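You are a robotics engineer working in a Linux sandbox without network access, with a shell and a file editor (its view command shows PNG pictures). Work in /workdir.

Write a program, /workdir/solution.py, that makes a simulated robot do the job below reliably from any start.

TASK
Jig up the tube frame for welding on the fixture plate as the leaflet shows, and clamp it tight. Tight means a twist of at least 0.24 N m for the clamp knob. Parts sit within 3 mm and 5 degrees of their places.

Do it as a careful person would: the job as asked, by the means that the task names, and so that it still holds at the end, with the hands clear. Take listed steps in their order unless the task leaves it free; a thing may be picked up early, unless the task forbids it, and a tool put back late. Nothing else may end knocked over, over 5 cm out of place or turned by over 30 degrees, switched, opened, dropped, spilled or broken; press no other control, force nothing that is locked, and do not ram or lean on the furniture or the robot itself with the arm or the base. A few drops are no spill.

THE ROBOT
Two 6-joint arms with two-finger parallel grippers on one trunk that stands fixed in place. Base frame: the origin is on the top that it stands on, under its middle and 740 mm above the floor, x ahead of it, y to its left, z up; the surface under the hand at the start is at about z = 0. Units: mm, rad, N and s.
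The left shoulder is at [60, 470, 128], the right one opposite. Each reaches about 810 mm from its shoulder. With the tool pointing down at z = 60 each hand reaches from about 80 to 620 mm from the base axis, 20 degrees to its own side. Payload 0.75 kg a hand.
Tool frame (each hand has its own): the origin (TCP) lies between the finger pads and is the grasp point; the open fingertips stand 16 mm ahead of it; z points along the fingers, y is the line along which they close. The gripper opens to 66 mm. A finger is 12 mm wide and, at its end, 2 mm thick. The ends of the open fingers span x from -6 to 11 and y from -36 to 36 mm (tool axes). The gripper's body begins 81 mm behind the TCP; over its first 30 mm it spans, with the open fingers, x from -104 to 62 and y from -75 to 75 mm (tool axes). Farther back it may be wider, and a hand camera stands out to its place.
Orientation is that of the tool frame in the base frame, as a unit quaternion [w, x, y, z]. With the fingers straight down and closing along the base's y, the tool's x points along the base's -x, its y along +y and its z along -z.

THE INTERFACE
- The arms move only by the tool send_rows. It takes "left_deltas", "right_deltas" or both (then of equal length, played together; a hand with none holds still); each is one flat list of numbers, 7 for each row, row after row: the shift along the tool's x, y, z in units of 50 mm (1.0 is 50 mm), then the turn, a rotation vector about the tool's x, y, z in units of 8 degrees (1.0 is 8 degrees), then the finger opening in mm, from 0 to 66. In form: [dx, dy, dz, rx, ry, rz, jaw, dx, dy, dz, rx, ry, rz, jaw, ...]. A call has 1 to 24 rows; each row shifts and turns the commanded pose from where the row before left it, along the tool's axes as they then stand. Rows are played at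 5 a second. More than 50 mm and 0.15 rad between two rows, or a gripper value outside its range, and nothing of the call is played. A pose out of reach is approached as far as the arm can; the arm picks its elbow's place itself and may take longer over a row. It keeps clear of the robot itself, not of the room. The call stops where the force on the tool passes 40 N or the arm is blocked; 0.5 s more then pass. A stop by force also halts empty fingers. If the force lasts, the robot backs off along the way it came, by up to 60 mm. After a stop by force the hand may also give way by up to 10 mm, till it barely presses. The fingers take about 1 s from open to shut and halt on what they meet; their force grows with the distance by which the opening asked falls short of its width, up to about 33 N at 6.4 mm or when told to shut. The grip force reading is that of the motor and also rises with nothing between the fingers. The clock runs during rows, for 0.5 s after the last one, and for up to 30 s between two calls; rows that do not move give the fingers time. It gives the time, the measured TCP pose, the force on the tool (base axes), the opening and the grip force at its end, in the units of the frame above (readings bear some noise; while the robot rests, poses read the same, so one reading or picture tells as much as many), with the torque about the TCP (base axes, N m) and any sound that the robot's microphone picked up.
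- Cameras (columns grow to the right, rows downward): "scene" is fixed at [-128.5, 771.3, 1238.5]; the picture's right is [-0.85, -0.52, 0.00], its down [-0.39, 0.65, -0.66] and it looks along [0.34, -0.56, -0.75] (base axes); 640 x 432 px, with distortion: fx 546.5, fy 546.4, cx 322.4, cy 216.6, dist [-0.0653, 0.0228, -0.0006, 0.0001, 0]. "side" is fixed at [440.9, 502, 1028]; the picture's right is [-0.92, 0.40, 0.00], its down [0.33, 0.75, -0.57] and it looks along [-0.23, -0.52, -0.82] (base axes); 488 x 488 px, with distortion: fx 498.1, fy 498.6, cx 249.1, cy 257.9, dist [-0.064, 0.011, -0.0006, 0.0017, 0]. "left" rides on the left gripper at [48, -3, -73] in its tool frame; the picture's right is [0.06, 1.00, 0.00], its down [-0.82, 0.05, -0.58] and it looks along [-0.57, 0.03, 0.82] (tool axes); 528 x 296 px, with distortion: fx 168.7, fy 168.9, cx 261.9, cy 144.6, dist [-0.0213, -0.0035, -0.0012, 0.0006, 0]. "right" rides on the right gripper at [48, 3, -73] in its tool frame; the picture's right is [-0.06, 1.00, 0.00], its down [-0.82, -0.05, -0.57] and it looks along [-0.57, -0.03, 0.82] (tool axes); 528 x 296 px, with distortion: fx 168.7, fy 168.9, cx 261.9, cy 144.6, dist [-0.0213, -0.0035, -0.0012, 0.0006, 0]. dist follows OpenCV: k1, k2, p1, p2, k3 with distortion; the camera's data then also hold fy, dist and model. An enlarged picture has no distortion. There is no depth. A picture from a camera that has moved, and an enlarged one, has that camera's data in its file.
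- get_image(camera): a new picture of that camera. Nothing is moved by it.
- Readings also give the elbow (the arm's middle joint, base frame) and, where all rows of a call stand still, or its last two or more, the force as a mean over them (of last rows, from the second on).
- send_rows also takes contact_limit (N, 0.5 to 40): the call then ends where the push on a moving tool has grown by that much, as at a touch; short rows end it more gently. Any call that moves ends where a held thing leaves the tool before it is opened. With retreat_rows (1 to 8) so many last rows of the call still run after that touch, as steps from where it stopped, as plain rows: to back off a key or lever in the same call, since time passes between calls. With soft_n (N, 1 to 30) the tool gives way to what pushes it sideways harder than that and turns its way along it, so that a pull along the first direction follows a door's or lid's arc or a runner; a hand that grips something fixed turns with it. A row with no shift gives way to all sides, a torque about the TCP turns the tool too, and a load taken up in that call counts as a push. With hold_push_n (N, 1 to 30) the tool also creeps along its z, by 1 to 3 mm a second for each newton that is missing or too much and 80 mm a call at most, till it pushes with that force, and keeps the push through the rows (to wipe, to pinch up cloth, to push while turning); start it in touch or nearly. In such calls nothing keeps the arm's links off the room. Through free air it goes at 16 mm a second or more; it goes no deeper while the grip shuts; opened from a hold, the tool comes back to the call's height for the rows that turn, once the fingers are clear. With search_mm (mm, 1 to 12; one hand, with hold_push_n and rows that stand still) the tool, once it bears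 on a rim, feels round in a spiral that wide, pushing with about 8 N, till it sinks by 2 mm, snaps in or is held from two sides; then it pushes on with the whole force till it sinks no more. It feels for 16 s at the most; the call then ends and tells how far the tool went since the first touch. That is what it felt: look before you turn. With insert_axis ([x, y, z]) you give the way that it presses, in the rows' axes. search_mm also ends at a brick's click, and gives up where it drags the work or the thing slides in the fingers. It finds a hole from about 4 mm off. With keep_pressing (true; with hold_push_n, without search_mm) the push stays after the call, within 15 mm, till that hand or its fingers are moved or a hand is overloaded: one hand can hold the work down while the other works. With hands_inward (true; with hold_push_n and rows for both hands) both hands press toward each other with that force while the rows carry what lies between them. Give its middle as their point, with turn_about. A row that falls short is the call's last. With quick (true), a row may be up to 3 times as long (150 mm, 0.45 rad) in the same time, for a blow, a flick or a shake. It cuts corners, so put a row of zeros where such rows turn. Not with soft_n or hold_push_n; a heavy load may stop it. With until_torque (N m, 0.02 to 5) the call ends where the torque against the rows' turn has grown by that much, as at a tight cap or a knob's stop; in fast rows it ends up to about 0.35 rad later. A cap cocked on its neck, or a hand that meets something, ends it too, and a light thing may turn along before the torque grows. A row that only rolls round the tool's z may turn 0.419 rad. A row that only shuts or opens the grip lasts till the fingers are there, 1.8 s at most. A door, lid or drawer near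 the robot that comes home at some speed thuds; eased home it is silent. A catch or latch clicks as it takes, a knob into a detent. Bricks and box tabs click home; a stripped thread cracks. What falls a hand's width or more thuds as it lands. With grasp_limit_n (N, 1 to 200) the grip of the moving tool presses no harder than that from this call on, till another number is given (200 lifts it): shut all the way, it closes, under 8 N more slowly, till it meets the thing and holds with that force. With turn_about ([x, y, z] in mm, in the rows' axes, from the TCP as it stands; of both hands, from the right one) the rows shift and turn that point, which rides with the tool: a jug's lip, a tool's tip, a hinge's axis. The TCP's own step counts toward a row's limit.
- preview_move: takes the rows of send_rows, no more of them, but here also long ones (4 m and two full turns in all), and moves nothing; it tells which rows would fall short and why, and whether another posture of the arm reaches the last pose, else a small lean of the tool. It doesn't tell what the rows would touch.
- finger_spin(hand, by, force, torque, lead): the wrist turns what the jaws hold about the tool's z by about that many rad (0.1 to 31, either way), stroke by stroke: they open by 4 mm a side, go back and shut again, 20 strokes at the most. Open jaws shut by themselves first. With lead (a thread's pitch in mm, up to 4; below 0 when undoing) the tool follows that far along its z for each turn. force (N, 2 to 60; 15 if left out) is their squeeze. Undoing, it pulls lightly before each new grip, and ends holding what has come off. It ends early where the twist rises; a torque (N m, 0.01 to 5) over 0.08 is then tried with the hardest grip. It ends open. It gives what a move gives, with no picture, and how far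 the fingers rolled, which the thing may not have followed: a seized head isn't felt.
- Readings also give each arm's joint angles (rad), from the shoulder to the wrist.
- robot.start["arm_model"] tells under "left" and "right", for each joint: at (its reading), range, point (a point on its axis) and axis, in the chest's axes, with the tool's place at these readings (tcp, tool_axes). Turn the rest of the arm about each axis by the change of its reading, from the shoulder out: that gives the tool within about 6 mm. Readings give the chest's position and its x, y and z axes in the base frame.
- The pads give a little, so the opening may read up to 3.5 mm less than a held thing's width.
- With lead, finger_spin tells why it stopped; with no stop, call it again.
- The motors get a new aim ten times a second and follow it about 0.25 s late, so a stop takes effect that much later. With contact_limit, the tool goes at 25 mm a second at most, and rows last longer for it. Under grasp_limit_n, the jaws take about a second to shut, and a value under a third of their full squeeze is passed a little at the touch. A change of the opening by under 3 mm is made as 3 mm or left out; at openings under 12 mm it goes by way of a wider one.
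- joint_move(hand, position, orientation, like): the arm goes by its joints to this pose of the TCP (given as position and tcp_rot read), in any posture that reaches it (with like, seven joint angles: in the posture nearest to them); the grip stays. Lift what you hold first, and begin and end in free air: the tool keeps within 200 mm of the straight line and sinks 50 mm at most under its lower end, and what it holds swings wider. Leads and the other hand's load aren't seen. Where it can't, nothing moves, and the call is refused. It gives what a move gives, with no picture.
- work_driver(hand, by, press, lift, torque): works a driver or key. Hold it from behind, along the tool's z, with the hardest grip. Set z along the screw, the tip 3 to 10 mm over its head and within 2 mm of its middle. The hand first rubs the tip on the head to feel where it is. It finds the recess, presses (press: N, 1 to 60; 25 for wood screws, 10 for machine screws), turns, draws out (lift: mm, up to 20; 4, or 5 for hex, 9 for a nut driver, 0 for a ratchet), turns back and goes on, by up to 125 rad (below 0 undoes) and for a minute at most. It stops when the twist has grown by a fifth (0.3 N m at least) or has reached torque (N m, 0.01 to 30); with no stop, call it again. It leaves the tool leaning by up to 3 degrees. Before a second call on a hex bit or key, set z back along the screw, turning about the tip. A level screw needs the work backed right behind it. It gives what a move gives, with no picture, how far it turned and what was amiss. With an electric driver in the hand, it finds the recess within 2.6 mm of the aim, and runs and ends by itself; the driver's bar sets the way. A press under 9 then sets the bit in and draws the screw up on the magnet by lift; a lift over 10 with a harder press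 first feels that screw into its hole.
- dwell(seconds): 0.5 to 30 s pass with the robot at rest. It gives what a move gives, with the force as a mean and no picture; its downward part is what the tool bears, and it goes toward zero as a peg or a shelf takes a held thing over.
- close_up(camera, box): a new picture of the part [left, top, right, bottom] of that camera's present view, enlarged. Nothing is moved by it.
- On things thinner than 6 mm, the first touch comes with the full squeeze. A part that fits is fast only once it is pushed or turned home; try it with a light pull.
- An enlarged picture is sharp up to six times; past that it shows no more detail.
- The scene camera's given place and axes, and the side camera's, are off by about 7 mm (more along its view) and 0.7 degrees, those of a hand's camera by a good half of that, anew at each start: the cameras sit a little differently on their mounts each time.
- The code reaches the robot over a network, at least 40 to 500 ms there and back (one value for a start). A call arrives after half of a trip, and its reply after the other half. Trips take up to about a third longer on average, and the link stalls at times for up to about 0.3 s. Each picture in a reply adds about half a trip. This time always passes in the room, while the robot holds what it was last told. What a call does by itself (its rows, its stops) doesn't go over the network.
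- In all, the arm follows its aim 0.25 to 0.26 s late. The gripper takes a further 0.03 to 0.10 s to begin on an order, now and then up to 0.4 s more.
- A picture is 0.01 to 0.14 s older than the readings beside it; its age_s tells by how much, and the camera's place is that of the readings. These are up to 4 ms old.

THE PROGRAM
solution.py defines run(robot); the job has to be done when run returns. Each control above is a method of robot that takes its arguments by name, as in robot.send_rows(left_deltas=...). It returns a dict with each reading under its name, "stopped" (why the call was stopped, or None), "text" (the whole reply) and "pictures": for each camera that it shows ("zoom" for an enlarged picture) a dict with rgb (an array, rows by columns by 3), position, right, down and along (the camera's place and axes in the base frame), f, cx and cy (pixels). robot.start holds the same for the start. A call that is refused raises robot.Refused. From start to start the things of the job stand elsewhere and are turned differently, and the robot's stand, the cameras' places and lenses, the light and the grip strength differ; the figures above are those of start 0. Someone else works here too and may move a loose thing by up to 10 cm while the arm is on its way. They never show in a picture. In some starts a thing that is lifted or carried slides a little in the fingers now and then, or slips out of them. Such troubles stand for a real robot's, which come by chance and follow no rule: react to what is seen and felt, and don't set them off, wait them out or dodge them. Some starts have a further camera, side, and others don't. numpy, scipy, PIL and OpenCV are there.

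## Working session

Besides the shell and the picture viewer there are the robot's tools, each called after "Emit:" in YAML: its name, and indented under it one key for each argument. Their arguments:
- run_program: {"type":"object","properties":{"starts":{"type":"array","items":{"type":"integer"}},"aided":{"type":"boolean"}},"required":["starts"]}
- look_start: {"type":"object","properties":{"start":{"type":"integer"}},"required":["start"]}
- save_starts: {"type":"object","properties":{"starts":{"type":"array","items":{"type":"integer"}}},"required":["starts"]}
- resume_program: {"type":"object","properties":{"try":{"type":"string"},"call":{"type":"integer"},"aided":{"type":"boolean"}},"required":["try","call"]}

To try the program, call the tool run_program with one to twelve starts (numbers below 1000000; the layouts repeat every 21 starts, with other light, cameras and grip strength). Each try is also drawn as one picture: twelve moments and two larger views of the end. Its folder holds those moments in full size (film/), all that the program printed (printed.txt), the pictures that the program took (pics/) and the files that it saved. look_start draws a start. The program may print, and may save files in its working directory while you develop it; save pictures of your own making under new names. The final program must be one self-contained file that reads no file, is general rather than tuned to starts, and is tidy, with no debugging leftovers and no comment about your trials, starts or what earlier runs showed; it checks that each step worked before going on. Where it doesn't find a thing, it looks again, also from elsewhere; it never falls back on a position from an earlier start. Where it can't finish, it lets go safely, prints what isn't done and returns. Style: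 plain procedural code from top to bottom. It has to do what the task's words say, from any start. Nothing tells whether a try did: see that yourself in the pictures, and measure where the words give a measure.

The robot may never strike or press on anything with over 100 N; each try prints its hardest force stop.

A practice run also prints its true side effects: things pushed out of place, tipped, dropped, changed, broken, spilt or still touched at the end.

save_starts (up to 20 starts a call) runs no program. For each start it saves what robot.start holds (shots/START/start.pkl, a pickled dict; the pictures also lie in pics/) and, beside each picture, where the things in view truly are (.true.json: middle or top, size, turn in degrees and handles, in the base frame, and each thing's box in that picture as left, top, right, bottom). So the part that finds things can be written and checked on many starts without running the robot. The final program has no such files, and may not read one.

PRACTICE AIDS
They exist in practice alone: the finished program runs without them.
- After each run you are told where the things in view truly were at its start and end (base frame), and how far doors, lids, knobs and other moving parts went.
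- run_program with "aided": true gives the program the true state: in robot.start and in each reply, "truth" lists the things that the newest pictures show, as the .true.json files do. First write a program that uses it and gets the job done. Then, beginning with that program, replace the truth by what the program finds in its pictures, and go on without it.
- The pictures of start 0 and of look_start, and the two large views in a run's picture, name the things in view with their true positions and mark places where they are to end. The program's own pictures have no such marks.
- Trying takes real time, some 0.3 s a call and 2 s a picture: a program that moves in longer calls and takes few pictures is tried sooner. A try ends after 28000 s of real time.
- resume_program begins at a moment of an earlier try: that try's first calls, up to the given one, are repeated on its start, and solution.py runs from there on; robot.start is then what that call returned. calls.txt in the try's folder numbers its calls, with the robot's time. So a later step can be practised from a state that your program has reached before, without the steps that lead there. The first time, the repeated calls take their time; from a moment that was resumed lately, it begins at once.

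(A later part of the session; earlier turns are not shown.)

```bash
cd /workdir && cat src/a_base.py && cat an16.py && cat build.sh && cat dev_common.py
```

```text
import itertools
from types import SimpleNamespace

import cv2
import numpy as np
from scipy import ndimage
from scipy.optimize import least_squares
from scipy.spatial import ConvexHull
from scipy.spatial.transform import Rotation


# ---------------------------------------------------------------- poses

DOWN = np.diag([-1.0, 1.0, -1.0, 1.0])


def pose(rotation, position):
    matrix = np.eye(4)
    matrix[:3, :3], matrix[:3, 3] = rotation, position
    return matrix


def shift(x=0.0, y=0.0, z=0.0):
    return pose(np.eye(3), (x, y, z))


def rotation_of(vector):
    return cv2.Rodrigues(np.asarray(vector, float))[0]


def vector_of(rotation):
    """The rotation vector of a rotation of less than half a turn."""
    skew = np.array([rotation[2, 1] - rotation[1, 2], rotation[0, 2] - rotation[2, 0],
                     rotation[1, 0] - rotation[0, 1]]) / 2
    sine = np.linalg.norm(skew)
    angle = np.arctan2(sine, (np.trace(rotation[:3, :3]) - 1) / 2)
    return skew if sine < 1e-9 else skew * angle / sine


def turn(x=0.0, y=0.0, z=0.0):
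    """A pose that only turns, by a rotation vector in degrees."""
    return pose(rotation_of(np.radians([x, y, z])), 0)


def nudge(six):
    return pose(rotation_of(six[3:]), six[:3])


def six_of(matrix):
    return np.r_[matrix[:3, 3], vector_of(matrix)]


def inverse(matrix):
    return pose(matrix[:3, :3].T, -matrix[:3, :3].T @ matrix[:3, 3])


def carry(matrix, points):
    return np.asarray(points, float) @ matrix[:3, :3].T + matrix[:3, 3]


def heading(matrix):
    return np.degrees(np.arctan2(matrix[1, 0], matrix[0, 0]))


def facing(tool):
    return heading(tool @ DOWN)


def upright(matrix):
    return matrix[2, 2] > np.cos(np.radians(4))


def wrap(degrees, period=360):
    return (degrees + period / 2) % period - period / 2


def squared_up(rotation):
    left, _, right = np.linalg.svd(rotation)
    return left @ right


def hand_pose(position, yaw=0.0, pitch=0.0, roll=0.0):
    """The tool pointing down; a positive pitch leans its top away from the camera's side."""
    return shift(*position) @ turn(z=yaw) @ turn(y=pitch) @ turn(x=roll) @ DOWN


# ---------------------------------------------------------------- the arms

JOINTS = [0, 1, 3, 4, 5, 6]
LOWEST, HIGHEST = np.array([-1.5, -1.78, 0.3, -3, -1.75, -2.95]), np.array([1.315, 1.18, 3, 3, 2.15, 2.95])
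# What a plan leaves unused of each joint's range (rad), and of the room between the arm and the wall (mm).
SPARE = np.array([0.01, 0.05, 0.3, 0.05, 0.05, 0.1, 8])
OPEN = 66.0
# How far each joint stays off its command (rad): by friction after it has turned down (first row) and up (second row),
# and by the arm's weight.
LAG = np.outer([1, -1], [2.4, 15.0, 7.7, 1.5, 3.0, 2.1]) / 1000
DROOP = np.array([0.0, 12.6, 8.3, 10.0, 0.0, 0.0]) / 1000
HOME = {"left": hand_pose((300, 440, 240)), "right": hand_pose((300, -400, 240))}

# What is calibrated for each arm, with the spread expected of it.
OFFSETS, SAG, MOUNT, STAND = slice(0, 6), slice(6, 12), slice(12, 18), slice(18, 22)
CALIBRATION_SPREAD = np.r_[np.radians([0.001, 1, 1, 3, 3, 3]), np.radians([0.001, 0.5, 0.5, 0.5, 0.5, 0.001]),
                           3, 3, 5, np.radians([0.3, 0.3, 0.3]), 40, 40, 4, 0.1]


class Trouble(Exception):
    """A step that could not be done."""


def make_arm(robot, name):
    model = robot.start["arm_model"][name]
    chest = np.array(robot.start["chest position"]) * [0, 0, 1]
    axes = np.array(model["axis"])[JOINTS]
    arm = SimpleNamespace(
        robot=robot, name=name, rest=np.array(model["at"])[JOINTS],
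        points=np.array(model["point"])[JOINTS] + chest,
        axes=axes / np.linalg.norm(axes, axis=1)[:, None],
        tool=pose(squared_up(np.array(model["tool_axes"]).T), np.array(model["tcp"]) + chest),
        calibration=np.zeros(22), sightings=[], greys=np.zeros((0, 3)),
        jaw=OPEN, held=None, trim=np.eye(4), lag=LAG.copy(), wall=shift(y=-700))
    take_reading(arm, robot.start)
    arm.aim = arm.read
    arm.lens = view_of(robot.start["pictures"][name])
    arm.mount = inverse(arm.read) @ arm.lens.pose
    return arm


def chain(arm, angles):
    """The tool's pose at these joint angles, and how each joint moves it."""
    matrix, points, axes = np.eye(4), [], []
    for point, axis, angle in zip(arm.points, arm.axes, angles - arm.rest):
        points.append(carry(matrix, point))
        axes.append(matrix[:3, :3] @ axis)
        rotation = rotation_of(axis * angle)
        matrix = matrix @ pose(rotation, point - rotation @ point)
    matrix = matrix @ arm.tool
    return matrix, np.r_[np.cross(axes, matrix[:3, 3] - np.array(points)).T, np.array(axes).T]


def levers(arm, angles):
    return -chain(arm, angles)[1][2] / 300


def true_tool(arm, angles, calibration=None):
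    """Where the tool truly is when the motors read these angles."""
    known = arm.calibration if calibration is None else calibration
    x, y, z, yaw = known[STAND]
    return nudge([x, y, z, 0, 0, yaw]) @ chain(arm, angles + known[OFFSETS] + known[SAG] * levers(arm, angles))[0]


def miss(goal, actual):
    return np.r_[goal[:3, 3] - actual[:3, 3], vector_of(goal[:3, :3] @ actual[:3, :3].T)]


def from_wall(arm, points):
    return carry(inverse(arm.wall), points)[..., 1]


def angles_for(arm, goal, spare=SPARE):
    """Joint angles that bring the tool to a pose with so much to spare of each joint's range,
    or None where it is out of reach or the arm meets the wall."""
    side = 1 if arm.name == "right" else -1
    wrist = carry(goal, [0, 0, -200])
    bearing = np.arctan2(*(wrist - arm.points[1])[1::-1])
    angles = np.array([side * bearing, 0, 1.7, 0, 1.4, side * (bearing - np.radians(facing(goal)))])
    for _ in range(40):
        error = miss(goal, arm.trim @ true_tool(arm, angles))
        if np.abs(error * [1, 1, 1, 200, 200, 200]).max() < 0.01:
            knee = arm.points[1] + carry(turn(z=side * np.degrees(angles[0])), [300 * np.sin(angles[1]), 0, 0])
            left_over = np.r_[np.minimum(angles - LOWEST, HIGHEST - angles), min(from_wall(arm, [knee, wrist]) - [48, 50])]
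            return angles if (left_over > spare).all() else None
        step = np.linalg.lstsq(chain(arm, angles)[1], error, rcond=None)[0]
        angles = angles + step / max(1, np.abs(step).max() / 0.3)
    return None


def within_reach(arm, goal):
    """The pose, drawn away from the shoulder or toward the arm's home as far as it takes to be reached."""
    ways = [goal[:2, 3] - arm.points[1][:2], miss(HOME[arm.name], goal)[:2]]
    for distance, way in itertools.product(range(0, 200, 10), ways):
        drawn = shift(*way * distance / (np.linalg.norm(way) + 1e-6)) @ goal
        if angles_for(arm, drawn) is not None:
            return drawn
    raise Trouble("a pose is out of the %s arm's reach" % arm.name)


def take_reading(arm, reply):
    """Keep a reply's readings; the joint angles are sharpened with the finer reading of the tool."""
    arm.read = pose(Rotation.from_quat(np.roll(reply[arm.name + "_tcp_rot"], -1)).as_matrix(), reply[arm.name + "_position"])
    angles = np.array(reply[arm.name + "_joint angles"])[JOINTS]
    matrix, jacobian = chain(arm, angles)
    weight = np.array([10, 10, 10, 1200, 1200, 1200])
    arm.angles = angles + np.linalg.lstsq(np.r_[jacobian * weight[:, None], np.eye(6) * 2000],
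                                          np.r_[miss(arm.read, matrix) * weight, np.zeros(6)], rcond=None)[0]
    arm.gap = reply[arm.name + "_finger_gap"]
    arm.push, arm.twist = reply[arm.name + "_force"][2], reply[arm.name + "_moment"][2]


def anchor(arm):
    """Give the arm its commanded pose outright: at the start and after a stop, it is known only roughly."""
    quaternion = np.roll(Rotation.from_matrix(arm.aim[:3, :3]).as_quat(), 1)
    try:
        take_reading(arm, arm.robot.joint_move(hand=arm.name, position=arm.aim[:3, 3].tolist(), orientation=quaternion.tolist(),
                                               like=np.insert(arm.angles, 2, 0).tolist()))
    except arm.robot.Refused as refused:
        DEBUG("anchor", arm.name, str(refused))


def where(arm):
    return arm.trim @ true_tool(arm, arm.angles)


def between(first, second, share):
    """A pose on the straight way between two; the wrist never turns through its stop."""
    turned = (1 - share) * vector_of(first @ DOWN) + share * vector_of(second @ DOWN)
    return pose(rotation_of(turned), (1 - share) * first[:3, 3] + share * second[:3, 3]) @ DOWN


def rows_for(arm, aims):
    """The rows that lead from the present command through these commanded poses, as an argument of a call."""
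    steps = [six_of(inverse(before) @ aim) for before, aim in zip([arm.aim] + aims, aims)]
    return {arm.name + "_deltas": [float(value) for step in steps for value in (*step[:3] / 50, *np.degrees(step[3:]) / 8, arm.jaw)]}


def play(arm, aims, jaw=None, **options):
    """Send commanded poses, one to a row. Gives the last reply."""
    arm.jaw = arm.jaw if jaw is None else float(jaw)
    for first in range(0, len(aims), 24):
        batch = aims[first:first + 24]
        reply = arm.robot.send_rows(**rows_for(arm, batch), **options)
        arm.aim = batch[-1]
        take_reading(arm, reply)
        if reply["stopped"]:
            arm.aim = arm.read
        elif "out of reach" in reply["text"]:
            arm.aim = arm.read
            anchor(arm)
            raise Trouble("the %s arm fell short of a pose" % arm.name)
        if arm.held and arm.gap < 2 * SIZES[arm.held.kind][1] - 9:
            part, arm.held = arm.held, None
            part.pose = held_pose(arm)
            raise Trouble("the %s slipped out of the fingers" % part.kind)
        if reply["stopped"]:
            if "the torque grew" in reply["stopped"]:
                break
            raise Trouble(reply["stopped"])
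    return reply


def steps_to(first, second, pace):
    distance = np.linalg.norm(second[:3, 3] - first[:3, 3])
    angle = np.linalg.norm(vector_of(second @ DOWN) - vector_of(first @ DOWN))
    count = int(max(1, np.ceil(distance / pace), np.ceil(angle / min(0.14, pace / 160))))
    return [between(first, second, (k + 1) / count) for k in range(count)]


def command_for(arm, angles, way):
    """The command that brings each joint to its angle against its friction, coming the given way (-1 to 1)."""
    lag = (arm.lag[0] * (1 - way) + arm.lag[1] * (1 + way)) / 2 + DROOP * levers(arm, angles)
    return chain(arm, angles - lag)[0]


def clear_of_body(arm, goal):
    """Whether the robot finds that the hand, with a little to spare, keeps off its own trunk and shoulder in this pose."""
    inward = min((post - goal[:2, 3] for post in (arm.points[0][:2], np.zeros(2))), key=np.linalg.norm)
    if np.linalg.norm(inward) > 230:
        return True
    aim = shift(*inward * 7 / np.linalg.norm(inward)) @ command_for(arm, angles_for(arm, goal, 0), 0)
    aims = [hand_pose(HOME[arm.name][:3, 3], yaw) for yaw in (facing(arm.aim) / 2, facing(aim) / 2)] + [shift(z=60) @ aim, aim]
    return "no clear posture" not in arm.robot.preview_move(**rows_for(arm, aims))["text"]


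def move(arm, *goals, pace=40, jaw=None, rest=1, learn=True):
    """Go through true poses along straight lines, leading each joint by what its friction holds back."""
    aims, angles = [arm.aim], arm.angles
    for goal in goals:
        start, angles = angles, angles_for(arm, goal, 0)
        if angles is None:
            raise Trouble("a pose is out of the %s arm's reach" % arm.name)
        way = np.clip((angles - start) / 0.0007, -1, 1)
        if pace < 20:
            aims += steps_to(aims[-1], command_for(arm, start, way), 40)
        aims += steps_to(aims[-1], command_for(arm, angles, way), pace)
        aims += aims[-1:] * (rest if goal is goals[-1] else 1)
    reply = play(arm, aims[1:], jaw)
    if learn and rest:
        for row, sign in enumerate((-1, 1)):
            arm.lag[row] += (way == sign) * 0.4 * (arm.angles - angles)
        arm.lag = np.clip(arm.lag, LAG - 0.012, LAG + 0.012)
    return reply
from off import *
import core,json,glob
core.DEBUG=lambda *a:None
def show(job,arm,part,goal):
    g,op,e=plan_grasp(job,arm,part,goal);f=part.pose;r=room_for_fingers(job,part.kind,f@g,part)[0];pit=np.degrees(np.arcsin(g[2,0]))
    if part.kind=='knob' or abs(pit)>1 or r<2.4: out.append(arm.name[0].upper().replace('R','')+part.kind[0]+'%d'%facing(f@g)+('p%d'%pit if abs(pit)>1 else '')+('(r%.1f)'%r if r<2.4 else ''))
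    arm.held=part;return goal
def lay(job,arm,place):
    arm.held.pose=place;out[-1]+='>%d,%d,%d'%(*place[:2,3],heading(place))
core.pick_up=show;core.lay_down=lay;core.survey=core.go_home=lambda *a:None;core.clear_of_body=lambda a,g:g[0,3]>216 or g[1,3]>-450 or abs(facing(g))>100 and g[0,3]>206
for s in map(int,sys.argv[1:]):
    t0=time.time();D,L,job=loadrun('018_start0',0);o='';job.right.wall=shift(y=-593);job.left.wall=shift(y=-700);job.astray=None;job.failed=[]
    rng=np.random.default_rng(s);job.plate.pose=shift(300,-200,32)
    for a in (job.left,job.right): a.calibration[:]=0;a.calibration[1:5]=np.radians([.5,.5,2.5,2.5])*rng.normal(size=4)
    job.loose=[]
    for f in glob.glob(f'shots/{s}/**/*.true.json',recursive=True):
        for t in truth_things(json.load(open(f))):
            if all(np.linalg.norm(t.pose[:3,3]-u.pose[:3,3])>5 for u in job.loose): job.loose.append(t)
    K=[p for p in job.loose if p.kind=='knob'];F=[p for p in job.loose if p.kind=='fence'][0]
    if len(K)==1:
        R=shift(*F.pose[:3,3])@turn(z=wrap(heading(F.pose),180));job.loose.append(thing('knob',shift(*R[:2,0]*(72 if carry(inverse(R),K[0].pose[:3,3])[0]<0 else -72))@K[0].pose))
    out=[];job.fixed=[job.plate]+rack_under(job.loose)
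    for step in STEPS:
        kind=step.kind;goal=job.plate.pose@step.place
        part=find(job,kind,goal[:3,3]);arm=job.right
        if part is None: out.append('?');continue
        try:
            if plan_grasp(job,arm,part,goal) is None: lay_out(job,part,goal)
            show(job,arm,part,goal)
        except Trouble: out.append('NONE'+kind+str(part.pose[:2,3]))
        job.loose=without(job.loose,part);job.placed.append(thing(kind,goal))
    print(s,*out,'%.0fs'%(time.time()-t0))
#!/bin/bash
cat src/*.py dev_common.py $1 > solution.py
cat src/*.py > core.py
python3 -c "import ast;ast.parse(open('solution.py').read())"


import pickle, time
np.set_printoptions(suppress=True, linewidth=200, precision=2)
LOG = []; CALLS = []; TAG = ['']
def d6(T): return six_of(T)*[1,1,1,57.3,57.3,57.3]
KIND={'round stop':'stop','fence bar':'fence','clamp strap':'strap','clamp knob':'knob','long tube':'long tube','short tube':'short tube'}
def truth_things(T):
    T=T['things'] if isinstance(T,dict) else T
    return [thing(KIND[t['name']],shift(*t['centre'][:2],t['foot_top_z'][1])@turn(z=t['yaw']+(90 if t['name']=='fence bar' else 0))) for t in T if t['name'] in KIND]
def keep(name, view, **k):
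    d = dict(vars(view)); d['image'] = np.round(view.image**(1/2.2)*255).astype(np.uint8); d.update(k); d['name'] = name; d['call']=len(CALLS)
    LOG.append(d)
_play, _look = play, look
def play(arm, aims, jaw=None, **o):
    try: r = _play(arm, aims, jaw, **o)
    except Trouble as t:
        DEBUG('TROUBLE', arm.name, str(t)[:90], where(arm)[:3, 3], arm.gap, 'rows %d' % len(aims), np.array(arm.robot.last.get(arm.name+'_force',[0])), np.array(arm.robot.last.get(arm.name+'_moment',[0]))*10, arm.robot.said[:330].replace('\n',' ')); raise
    CALLS.append(dict(tag=TAG[0], arm=arm.name, aim=aims[-1], n=len(aims), angles=arm.angles, true=where(arm), o=o, lag=arm.lag.copy(), r={k: v for k, v in r.items() if k not in ('pictures', 'truth')}))
    return r
def look(arm, box=None):
    v = _look(arm, box); keep(TAG[0], v, arm=arm.name, tool=where(arm), truth=arm.robot.last.get('truth'), n=arm.robot.n); return v
EXTRA = {}
class Counting:
    def __init__(s, robot): s.r = robot; s.n = 0; s.start = robot.start; s.Refused = robot.Refused
    def __getattr__(s, name):
        def call(**k):
            s.n += 1
            s.last = getattr(s.r, name)(**k)
            if name=='send_rows': s.said = s.last['text']
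            return s.last
        return call
def save_state(job, step):
    robot = job.right.robot
    for a in (job.left, job.right): a.robot = None
    for p in job.placed: p.number=[s is p.step for s in STEPS].index(True)
    pickle.dump((job, robot.n), open('state_%02d.pkl' % step, 'wb'))
    for a in (job.left, job.right): a.robot = robot
    EXTRA.update(plate=job.plate.pose, right=job.right.calibration, left=job.left.calibration)
    DEBUG('STATE', str(step), 'call %d' % robot.n)
def upgrade(job):
    for t in job.loose+job.placed+[job.plate]: t.solids=SHAPES[t.kind].solids
    if not hasattr(job,'fixed'):
        job.fixed=[job.plate]+rack_under(job.loose);job.astray=None;job.shaken=False;job.ready=True
        for k,p in enumerate(job.placed): p.number=k;p.tight=True
    for p in job.placed: p.step=STEPS[p.number]
    if not hasattr(job,'failed'):
        job.failed=[];job.trying=None;job.left.wall=shift(y=-700);job.right.wall=shift(400,job.right.wall)@turn(z=heading(job.plate.pose))
def load_state(robot, run, step):
    job, robot.n = pickle.load(open('/workdir/runs/%s/state_%02d.pkl' % (run, step), 'rb'))
    for a in (job.left, job.right): a.robot = robot
    upgrade(job)
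    EXTRA.update(plate=job.plate.pose, right=job.right.calibration, left=job.left.calibration)
    return job
_put=put_in_place;SAVED=set();UNTIL=[99]
def put_in_place(job,step):
    k=[s is step for s in STEPS].index(True);TAG[0]=step.kind
    if k>=UNTIL[0]: print('until');raise Halt
    if k not in SAVED:
        SAVED.add(k);save_state(job,k)
        if k==0 and len(job.loose)!=17: print(len(job.loose),'found')
    _put(job,step)
def run(robot):
    try:
        experiment(Counting(robot))
    except Halt: pass
    except Exception as e:
        import traceback; print('CRASH', traceback.format_exc()[-120:] if isinstance(e, Trouble) else traceback.format_exc()[-400:])
    finally:
        pickle.dump({'log': LOG, 'extra': robot.start, 'calls': CALLS, 'more': EXTRA}, open('log.pkl', 'wb'))
VERB = {'examine','grasp','grip','trim','lower','wiggle','seated','sits'}
NOTES = []
def DEBUG(tag, kind, *a):
    s = ''
    for x in a:
        if isinstance(x, SimpleNamespace): s += ' sh%.2f n%d' % (x.share, x.count); LOG[-1].setdefault('fits', []).append((kind, x.pose))
        elif isinstance(x, list): s += ' #%d' % (len(LOG) - 1)
        elif isinstance(x, np.ndarray): s += ' [' + ' '.join('%.1f' % e for e in x) + ']'
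        else: s += ' %.1f' % x if isinstance(x, float) else ' %s' % x
    NOTES.append('%d %s %s%s' % (len(CALLS), tag, kind, s))
    open('notes.txt', 'a').write(NOTES[-1] + '\n')

class Halt(BaseException): pass
TR=[50]
def ON_TROUBLE(job, trouble):
    DEBUG('FAIL', TAG[0], str(trouble)[:80], 'call %d' % job.right.robot.n)
    if job.ready: save_state(job, TR[0]);TR[0]+=1
    r = job.right.robot.close_up(camera='scene', box=[200, 70, 540, 300]); v = view_of(r['pictures']['zoom']); keep('scene', v, truth=r.get('truth'))

DROP={'on':None,'rng':np.random.default_rng(1)}
_play2=play
def play(arm, aims, jaw=None, **o):
    if DROP['on'] and arm.held and len(aims)>=7 and np.linalg.norm(aims[-1][:2,3]-aims[0][:2,3])>70 and DROP['on'](arm):
        i=int(DROP['rng'].integers(2,len(aims)-3));rows=[]
        for k,aim in enumerate(aims[:i+2][:24]):
            step=six_of(inverse(arm.aim)@aim);arm.aim=aim
            rows+=[*(step[:3]/50),*(np.degrees(step[3:])/8),0 if k<min(i,22) else arm.gap+12]
        take_reading(arm,arm.robot.send_rows(**{arm.name+'_deltas':[float(v) for v in rows]}))
        DEBUG('DROPPED',arm.held.kind,held_pose(arm)[:3,3])
        return _play2(arm,[arm.aim]*2,0)
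    return _play2(arm,aims,jaw,**o)
```

```bash
cd /workdir && cat src/b_vision.py src/c_parts.py src/d_calib.py
```

```text
# ---------------------------------------------------------------- pictures

def camera_pose(picture):
    axes = np.array([picture["right"], picture["down"], picture["along"]]).T
    return pose(squared_up(axes), picture["position"])


def view_of(picture):
    """A picture in linear light, in which blur does not shift an edge, with its camera's data."""
    return SimpleNamespace(
        image=(picture["rgb"].astype(np.float32) / 255) ** 2.2, pose=camera_pose(picture),
        focal=np.array([picture["f"], picture.get("fy", picture["f"])]),
        middle=np.array([picture["cx"], picture["cy"]]) - 0.5,
        lens=np.array(picture.get("dist", np.zeros(5)), float), fingers=[])


def look(arm, box=None):
    """A view from the hand's camera, or an enlarged part of it, with the camera's true pose."""
    if box is None:
        view = view_of(arm.robot.get_image(camera=arm.name)["pictures"][arm.name])
    else:
        view = view_of(arm.robot.close_up(camera=arm.name, box=[int(edge) for edge in box])["pictures"]["zoom"])
    view.angles, view.gap = arm.angles, arm.gap
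    view.read = inverse(chain(arm, arm.angles)[0]) @ view.pose
    return locate_view(arm, view)


def look_at(arm, points, margin=6):
    """An enlarged view that holds these points of the base frame, as far as the camera sees them."""
    lens = SimpleNamespace(**vars(arm.lens))
    lens.pose = where(arm) @ arm.mount @ nudge(arm.calibration[MOUNT])
    size = np.array(lens.image.shape[1::-1])
    pixels = np.clip(project(lens, points), 0, size)
    half = size * np.clip(((np.ptp(pixels, axis=0) + 2 * margin) / size).max(), 1 / 6, 0.95) / 2
    middle = np.clip((pixels.min(0) + pixels.max(0)) / 2, half, size - half)
    return look(arm, np.r_[middle - half, middle + half].round())


def locate_view(arm, view):
    view.white = np.median(arm.greys, axis=0) if len(arm.greys) else np.zeros(3)
    view.mount = arm.mount @ nudge(arm.calibration[MOUNT])
    view.pose = arm.trim @ true_tool(arm, view.angles) @ view.read @ nudge(arm.calibration[MOUNT])
    view.fingers = [(inverse(view.mount) @ turn(z=side) @ shift(y=view.gap / 2), solid)
                    for side in (0, 180) for solid in FINGER]
    return view


def to_pixels(view, local):
    depth = np.maximum(local[..., 2], 1.0)
    x, y = local[..., 0] / depth, local[..., 1] / depth
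    k1, k2, p1, p2, k3 = view.lens
    square = np.minimum(x * x + y * y, 4.5)
    gain = 1 + square * (k1 + square * (k2 + square * k3))
    bent = np.stack([x * gain + 2 * p1 * x * y + p2 * (square + 2 * x * x),
                     y * gain + p1 * (square + 2 * y * y) + 2 * p2 * x * y], -1)
    return bent * view.focal + view.middle


def project(view, points):
    return to_pixels(view, carry(inverse(view.pose), points))


def in_frame(view, pixels, margin):
    height, width = view.image.shape[:2]
    return ((pixels >= margin) & (pixels <= np.array([width, height]) - 1 - margin)).all(-1)


def sample(image, pixels):
    pixels = pixels.astype(np.float32)
    return cv2.remap(image, pixels[..., 0], pixels[..., 1], cv2.INTER_LINEAR, borderMode=cv2.BORDER_REPLICATE)


# ---------------------------------------------------------------- shapes

def solid_of(corners):
    """A convex solid, as the planes that bound it."""
    return np.unique(ConvexHull(corners).equations.round(6), axis=0)


def skin_of(corners):
    """Points spread over the outside of a convex solid, each with the normal there times its share of the area."""
    hull = ConvexHull(corners)
    triangles = corners[hull.simplices]
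    areas = np.linalg.norm(np.cross(*(triangles[:, 1:] - triangles[:, :1]).swapaxes(0, 1)), axis=1) / 2
    count = 300
    chosen = np.searchsorted(np.cumsum(areas), (np.arange(count) + 0.5) * hull.area / count)
    mix = np.random.default_rng(0).dirichlet((1, 1, 1), count)
    return np.c_[(mix[..., None] * triangles[chosen]).sum(1), hull.equations[chosen, :3] * hull.area / count]


def block(half_x, half_y, low, high):
    return np.array(list(itertools.product((-half_x, half_x), (-half_y, half_y), (low, high))), float)


def circle(radius, z, x=0.0, y=0.0, count=32):
    """Points along an edge: each row holds a point and the edge's direction there."""
    angle = (np.arange(count) + 0.5) * 2 * np.pi / count
    cos, sin = np.cos(angle), np.sin(angle)
    return np.c_[x + radius * cos, y + radius * sin, np.full(count, z), -sin, cos, np.zeros(count)]


def drum(radius, low, high, x=0.0):
    return np.r_[circle(radius, low, x, count=16), circle(radius, high, x, count=16)][:, :3]


def segment(start, end, spacing=2.5):
    start, end = np.array(start, float), np.array(end, float)
    length = np.linalg.norm(end - start)
    share = np.linspace(1.5, length - 1.5, max(2, int(length / spacing)))[:, None] / length
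    return np.c_[start + share * (end - start), np.tile((end - start) / length, (len(share), 1))]


def rectangle(half_x, half_y, z):
    return np.concatenate([segment((-half_x, side * half_y, z), (half_x, side * half_y, z), 3.0) for side in (-1, 1)]
                          + [segment((side * half_x, -half_y, z), (side * half_x, half_y, z), 1.5) for side in (-1, 1)])


def flanks(eye, radius, low, high, x=0.0):
    """The two lines along which an upright cylinder is outlined, seen from the eye."""
    distance = np.hypot(eye[0] - x, eye[1])
    if distance < 1.2 * radius:
        return np.zeros((0, 6))
    angles = np.arctan2(eye[1], eye[0] - x) + np.arccos(radius / distance) * np.array([-1, 1])
    feet = np.c_[x + radius * np.cos(angles), radius * np.sin(angles)]
    return np.concatenate([segment((*foot, low), (*foot, high), 1.5) for foot in feet])


def blocked(eye, points, solid, margin):
    """Which of the points the solid, grown by the margin, hides from the eye."""
    room = margin - solid[:, 3] - solid[:, :3] @ eye
    rate = (points - eye) @ solid[:, :3].T
    reach = room / np.where(np.abs(rate) < 1e-9, 1e-9, rate)
    enter = np.where(rate < -1e-9, reach, 0).max(1)
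    return enter < np.where(rate >= -1e-9, reach, 1).min(1).clip(max=1)


def visible(view, points, others, margin=1.0):
    """Which points (base frame) are in the picture, with neither a finger nor one of the others in front."""
    local = carry(inverse(view.pose), points)
    seen = in_frame(view, to_pixels(view, local), 3) & (local[:, 2] > 20)
    screens = [(view.pose @ place, solid, 1.5) for place, solid in view.fingers]
    screens += [(other.pose, solid, margin) for other in others for solid in other.solids]
    for place, solid, grown in screens:
        back = inverse(place)
        seen[seen] = ~blocked(carry(back, view.pose[:3, 3]), carry(back, points[seen]), solid, grown)
    return seen


def edges_in_view(view, kind, place, others):
    """The edge points of a thing, in its own frame, that this view can see."""
    shape = SHAPES[kind]
    eye = carry(inverse(place), view.pose[:3, 3])
    edges = np.concatenate([shape.edges] + [flanks(eye, *cylinder) for cylinder in shape.cylinders])
    for solid in shape.solids:
        edges = edges[~blocked(eye, edges[:, :3], solid, -0.15)]
    return edges[visible(view, carry(place, edges[:, :3]), others)]


# ---------------------------------------------------------------- fitting shapes to pictures

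def contrast_across(view, local, ahead, reach):
    """Pixels of edge points, their normals, steps along these and the picture's slope and level there."""
    pixels = to_pixels(view, local)
    along = to_pixels(view, ahead) - pixels
    normals = along[:, ::-1] * [1, -1] / (np.linalg.norm(along, axis=1)[:, None] + 1e-9)
    steps = np.arange(-reach - 2.5, reach + 2.6, 0.5)
    profile = sample(view.image, pixels[:, None] + steps[None, :, None] * normals[:, None])
    slope = np.linalg.norm(ndimage.gaussian_filter1d(profile, 1.7, axis=1, order=1), axis=2) * 2
    level = np.linalg.norm(ndimage.gaussian_filter1d(profile, 3.0, axis=1), axis=2) + 0.015
    return pixels, normals, steps, slope, level


def nearest_edges(view, local, ahead, reach):
    """For each point the best edge across it within reach (pixels): place, normal and clearness."""
    pixels, normals, steps, slope, level = contrast_across(view, local, ahead, reach)
    inner = slope[:, 1:-1]
    peak = (inner >= slope[:, :-2]) & (inner > slope[:, 2:]) & (np.abs(steps[1:-1]) <= reach)
    clear = np.where(peak, np.clip((inner / level[:, 1:-1] - 0.025) / 0.12, 0, 1), 0)
    best = (clear * np.exp(-(steps[1:-1] / reach) ** 2)).argmax(1)
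    rows = np.arange(len(best))
    before, at, after = slope[rows, best], slope[rows, best + 1], slope[rows, best + 2]
    offset = steps[best + 1] + 0.25 * np.clip((before - after) / np.minimum(before - 2 * at + after, -1e-9), -1, 1)
    return pixels + normals * offset[:, None], normals, clear[rows, best]


def fit_pose(views, kind, start, spread, others=(), reaches=(2.5, 1.5, 1.0, 0.6, 0.4), expected=None, about=np.eye(4)):
    """Fit a thing's edges to the views. The spread (mm and degrees, about a frame that is given in the thing's own)
    says how far it may lie from the expected pose; the reaches (mm) say how far its edges are sought, round by round."""
    expected = start if expected is None else expected
    seen_from = np.array([six_of(inverse(about) @ nudge(step) @ about) for step in np.eye(6) * 1e-4]).T / 1e-4
    stiffness = seen_from.T / np.r_[spread[:3], np.radians(spread[3:])] ** 2 @ seen_from
    place, result = start, SimpleNamespace(pose=start, share=0.0, count=0, information=np.zeros((6, 6)), marks=[])
    for reach in reaches:
        marks = []
        for view in views:
            edges = edges_in_view(view, kind, place, others)
            if len(edges):
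                local = inverse(view.pose) @ place
                points = carry(local, edges[:, :3])
                scale = view.focal[0] / np.median(points[:, 2])
                span = max(1.5, round(2 * reach * scale) / 2)
                marks.append((view, edges[:, :3], span,
                              *nearest_edges(view, points, carry(local, edges[:, :3] + 0.1 * edges[:, 3:]), span)))
        if not marks:
            return result
        spans = np.concatenate([np.full(len(mark[1]), mark[2]) for mark in marks])
        clear = np.concatenate([mark[5] for mark in marks])
        for _ in range(3):
            errors = edge_errors(marks, place)
            slopes = np.array([(errors - edge_errors(marks, place @ nudge(step))) / step.sum()
                               for step in np.diag([0.01] * 3 + [1e-4] * 3)]).T
            weights = clear / (1 + (3 * errors / spans) ** 2) ** 2 / (0.6 * spans) ** 2
            information = (slopes.T * weights) @ slopes
            pull = (slopes.T * weights) @ errors - stiffness @ six_of(inverse(expected) @ place)
            place = place @ nudge(np.linalg.solve(information + stiffness, pull))
        good = (clear > 0.15) & (np.abs(errors) < 0.6 * spans)
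        result = SimpleNamespace(pose=place, share=good.mean(), count=good.sum(), information=information, marks=marks)
    return result


def edge_errors(marks, place):
    return np.concatenate([((found - project(view, carry(place, points))) * normals).sum(1)
                           for view, points, _, found, normals, _ in marks])


def from_above(view, corner, size, z, grain, others=()):
    """The view laid onto a level plane (rows along x, columns along y), and where it shows that plane."""
    grid = np.stack(np.meshgrid(*[corner[k] + grain * np.arange(int(size[k] / grain)) for k in (0, 1)], [z],
                                indexing="ij"), -1)[:, :, 0]
    coarse = grid[::2, ::2]
    seen = visible(view, coarse.reshape(-1, 3), others, 2).reshape(coarse.shape[:2])
    seen = seen.repeat(2, 0).repeat(2, 1)[:grid.shape[0], :grid.shape[1]]
    return sample(view.image, project(view, grid)), seen


# ---------------------------------------------------------------- the things of the job

PLATE_TOP, RACK_TOP = 32.0, 20.0
HOLES = np.array([(x, y, 0.0) for x in range(-100, 101, 50) for y in range(-125, 126, 50)])
BUSHES = (HOLES[:, 0] == 0) & (np.abs(HOLES[:, 1]) == 75)

FINGER = [solid_of([(x, y, z) for back, front, thick, z in levels for x in (back, front) for y in (0, thick)])
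          for levels in ([(-2, 11, 2, 16), (-22, 25, 22, -45)], [(-25, 29, 23, -42), (-25, 29, 26, -85)])]


def lobes(radius, z):
    """An outline of the knob's six-lobed head."""
    angle = (np.arange(48) + 0.5) * np.pi / 24
    points = [np.c_[np.cos(at), np.sin(at), 0 * at] * (radius * (1 + np.cos(6 * at) / 15))[:, None]
              for at in (angle, angle + 0.01)]
    ahead = points[1] - points[0]
    return np.c_[points[0] + [0, 0, z], ahead / np.linalg.norm(ahead, axis=1)[:, None]]


def shape_of(bodies, edges=(), cylinders=()):
    """A thing made of convex bodies, of which the first has the thing's own colour."""
    return SimpleNamespace(solids=[solid_of(body) for body in bodies], skin=skin_of(bodies[0]),
                           edges=np.concatenate([np.zeros((0, 6)), *edges]), cylinders=cylinders)


def bar(half_x, half_y, height, marks=(), pins=()):
    return shape_of([block(half_x, half_y, -height, 0), *pins], [rectangle(half_x, half_y, 0), *marks])


# The origin of each thing is the middle of its top, and its x runs along its length.
SHAPES = {
    "plate": shape_of([block(125, 150, -PLATE_TOP, -1.2)],
                      [circle(9.5 if bush else 8.17, 0, x, y, 20) for (x, y, _), bush in zip(HOLES, BUSHES)]),
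    "socket": shape_of([block(80, 20, -50, 0)]),
    "stop": shape_of([drum(11.9, -20, -1.5), drum(7.8, -33, -20)],
                     [circle(10.5, 0), circle(12, -1.5), circle(12, -20), circle(7.9, -33, count=20)],
                     [(12, -19, -2), (7.9, -33, -21)]),
    "fence": bar(75, 12, 13, [circle(5, 0, x, count=24) for x in (-50, 50)], [drum(7.8, -27, -13, x) for x in (-50, 50)]),
    "long tube": bar(112, 12, 25),
    "short tube": bar(62, 12, 25),
    "strap": bar(85, 11, 10, [circle(5.85, 0)]),
    "knob": shape_of([np.r_[drum(14.4, -13, 0), drum(16.7, -13, -3)], np.r_[drum(8, -24, -13), drum(10, -27, -24)],
                      np.r_[drum(4.6, -64.5, -27), drum(3.2, -67.7, -64)]],
                     [lobes(15.5, 0), lobes(18, -3), lobes(18, -13), circle(10.3, -27), circle(4.7, -64.6), circle(3.3, -67.8)],
                     [(4.85, -63, -30)]),
}


def thing(kind, place, score=1.0):
    return SimpleNamespace(kind=kind, pose=place, score=score, solids=SHAPES[kind].solids)


# ---------------------------------------------------------------- finding the plate and calibrating the arms

BENCH_CORNER, BENCH_SIZE = np.array([40.0, -640.0]), np.array([560.0, 940.0])


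def spot_plate(view):
    """The plate's pose from its grid of holes, or None unless all four sides of the grid are seen."""
    top, seen = from_above(view, BENCH_CORNER, BENCH_SIZE, PLATE_TOP, 2)
    grey = np.log(top + 0.004).mean(2)
    dark = seen * (ndimage.gaussian_filter(grey, 6) - ndimage.gaussian_filter(grey, 2))
    near = ndimage.gaussian_filter(ndimage.maximum_filter(np.clip(dark, 0.1, 0.4), 5), 1.5)
    best_score = 0
    for yaw, scale in itertools.product(range(-45, 46, 3), (0.92, 0.96, 1, 1.04, 1.08)):
        offsets = np.round(carry(turn(z=yaw), HOLES[~BUSHES])[:, :2] * scale / 2).astype(int)
        score = sum(np.roll(near, -offset, (0, 1)) for offset in offsets)[50:-50, 60:-60]
        if score.max() > best_score:
            middle = np.add(np.unravel_index(score.argmax(), score.shape), (50, 60))
            best_score, cells = score.max(), middle + offsets
            guess = shift(*(BENCH_CORNER + 2 * middle), PLATE_TOP) @ turn(z=yaw)
    holes, spots = [], []
    for hole, cell in zip(HOLES[~BUSHES], cells):
        patch = dark[max(cell[0] - 6, 0):cell[0] + 7, max(cell[1] - 6, 0):cell[1] + 7]
        if patch.shape == (13, 13) and patch[1:-1, 1:-1].max() >= max(patch.max(), 0.2):
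            holes.append(hole)
            spots.append([*(BENCH_CORNER + 2 * (cell - 6 + np.unravel_index(patch.argmax(), patch.shape))), PLATE_TOP])
    if len(holes) < 16:
        return None
    holes, pixels = np.array(holes), project(view, spots)
    fit = least_squares(lambda six: (project(view, carry(guess @ nudge(six), holes)) - pixels).ravel(),
                        np.zeros(6), loss="cauchy", x_scale=[1, 1, 1, 0.003, 0.003, 0.003])
    holes = holes[np.hypot(*fit.fun.reshape(-1, 2).T) < 2]
    sides = [(holes[:, axis] == end).sum() for axis, end in ((0, -100), (0, 100), (1, -125), (1, 125))]
    return guess @ nudge(fit.x) if min(sides) >= 2 else None


def search_shift(views, kind, start, moves, others):
    """Of the given small moves of a thing, the pose whose edges lie best on those of the views."""
    scores = np.zeros(len(moves))
    for view in views:
        edges = edges_in_view(view, kind, start, others)
        edges = edges[::1 + len(edges) // 200]
        soft = cv2.GaussianBlur(view.image, (0, 0), 1.3)
        level = np.linalg.norm(cv2.GaussianBlur(view.image, (0, 0), 2.5), axis=2, keepdims=True) + 0.015
        slope_y, slope_x = [slope / level for slope in np.gradient(soft, axis=(0, 1))]
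        if len(edges):
            places = inverse(view.pose) @ start @ np.array(moves)
            pixels, ahead = [to_pixels(view, points @ places[:, :3, :3].transpose(0, 2, 1) + places[:, None, :3, 3])
                             for points in (edges[:, :3], edges[:, :3] + 0.1 * edges[:, 3:])]
            along = (ahead - pixels) / (np.linalg.norm(ahead - pixels, axis=2, keepdims=True) + 1e-9)
            across = sample(slope_x, pixels) * along[..., 1:] - sample(slope_y, pixels) * along[..., :1]
            scores += (np.tanh(np.linalg.norm(across, axis=2) / 0.12) * in_frame(view, pixels, 1)).sum(1)
    return start @ moves[scores.argmax()]


def sight_plate(arm, plate, view, start, others=(), doubt=0.0):
    """Fit the plate in a view and keep what that tells about the arm. Gives whether it was seen."""
    if doubt:
        steps = np.arange(-doubt, doubt + 0.1, 1.5)
        start = search_shift([view], "plate", start, [shift(x, y) for x in steps for y in steps], others)
    reaches = (4, 3, 2, 1.5, 1, 0.7) if doubt else (1.5, 1, 0.7)
    fit = fit_pose([view], "plate", start, np.array([3, 3, 3, 1, 1, 1]) * (3 if doubt else 0.5), others, reaches)
    if fit.count < 40 or fit.share < 0.6:
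        return False
    floor = np.diag(np.r_[np.full(3, 0.12), np.radians([0.03] * 3)] ** 2)
    doubts = np.linalg.inv(fit.information + np.eye(6) * 1e-4) + floor
    arm.sightings.append((view.angles, view.read, inverse(view.pose) @ fit.pose, np.linalg.cholesky(np.linalg.inv(doubts)).T))
    between_holes = carry(fit.pose, list(itertools.product(range(-75, 76, 50), range(-100, 101, 50), [0])))
    pixels = project(view, between_holes[visible(view, between_holes, others)])
    greys = np.log(sample(cv2.blur(view.image, (5, 5)), pixels[None])[0] + 0.002)
    arm.greys = np.r_[arm.greys, greys - greys[:, 1:2]]
    recalibrate(arm, plate)
    return True


def recalibrate(arm, plate):
    """Find the joint offsets, sag, camera mount and stand that explain all sightings of the plate."""
    def errors(known):
        rows = [weight @ six_of(inverse(true_tool(arm, angles, known) @ read @ nudge(known[MOUNT]) @ seen) @ plate.pose)
                for angles, read, seen, weight in arm.sightings]
        return np.concatenate(rows + [known / CALIBRATION_SPREAD])

    arm.calibration = least_squares(errors, arm.calibration, x_scale=CALIBRATION_SPREAD, max_nfev=6).x


# Poses from which each arm sights the plate: the tool's place from the plate's middle, then yaw, pitch and roll.
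SIGHTS = {
    "right": [((-45, 0, 130), 0, 0, 0), ((0, 0, 70), 0, 25, 0), ((0, -70, 70), 90, -15, 0), ((70, -70, 70), 90, 20, 0),
              ((-60, 80, 70), -90, 20, 0), ((-60, -60, 70), 0, -25, -20), ((20, 80, 70), 0, 0, 20)],
    "left": [((-20, 170, 150), -90, -15, 0), ((0, 150, 70), -90, -25, 0), ((-50, 150, 70), -20, 0, -20),
             ((30, 170, 70), -140, -10, 15), ((0, 170, 80), -90, 0, 0), ((-70, 140, 70), 10, 10, -25)]}


def find_plate(arm):
    """Look for the plate from above the bench, and from elsewhere if need be."""
    for position in ((220, -215, 280), (160, -200, 280), (280, -200, 260), (220, -130, 250), (220, -300, 280)):
        move(arm, hand_pose(position), rest=2)
        view = look(arm)
        seen = spot_plate(view)
        if seen is not None:
            plate = thing("plate", shift(*seen[:2, 3], PLATE_TOP) @ turn(z=heading(seen)))
            if sight_plate(arm, plate, view, seen, doubt=3):
                return plate
    raise Trouble("the fixture plate was not found")


def calibrate(arm, plate):
    """Sight the plate from several sides to learn where the arm's tool and camera truly are."""
    for offset, *angles in SIGHTS[arm.name]:
        goal = hand_pose(plate.pose[:3, 3] + offset, *angles)
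        if angles_for(arm, goal) is not None:
            move(arm, goal, rest=2)
            if arm.sightings:
                sight_plate(arm, plate, look(arm, (100, 0, 428, 184)), plate.pose, doubt=12)
            else:
                view = look(arm)
                seen = spot_plate(view)
                if seen is not None:
                    sight_plate(arm, plate, view, seen, doubt=3)
    if len(arm.sightings) < 3:
        raise Trouble("the %s arm could not be calibrated on the plate" % arm.name)
    if arm.name == "right":
        x, y, z, yaw = arm.calibration[STAND]
        plate.pose = inverse(nudge([x, y, 0, 0, 0, yaw])) @ plate.pose
        arm.calibration[STAND] = 0, 0, z, 0
```

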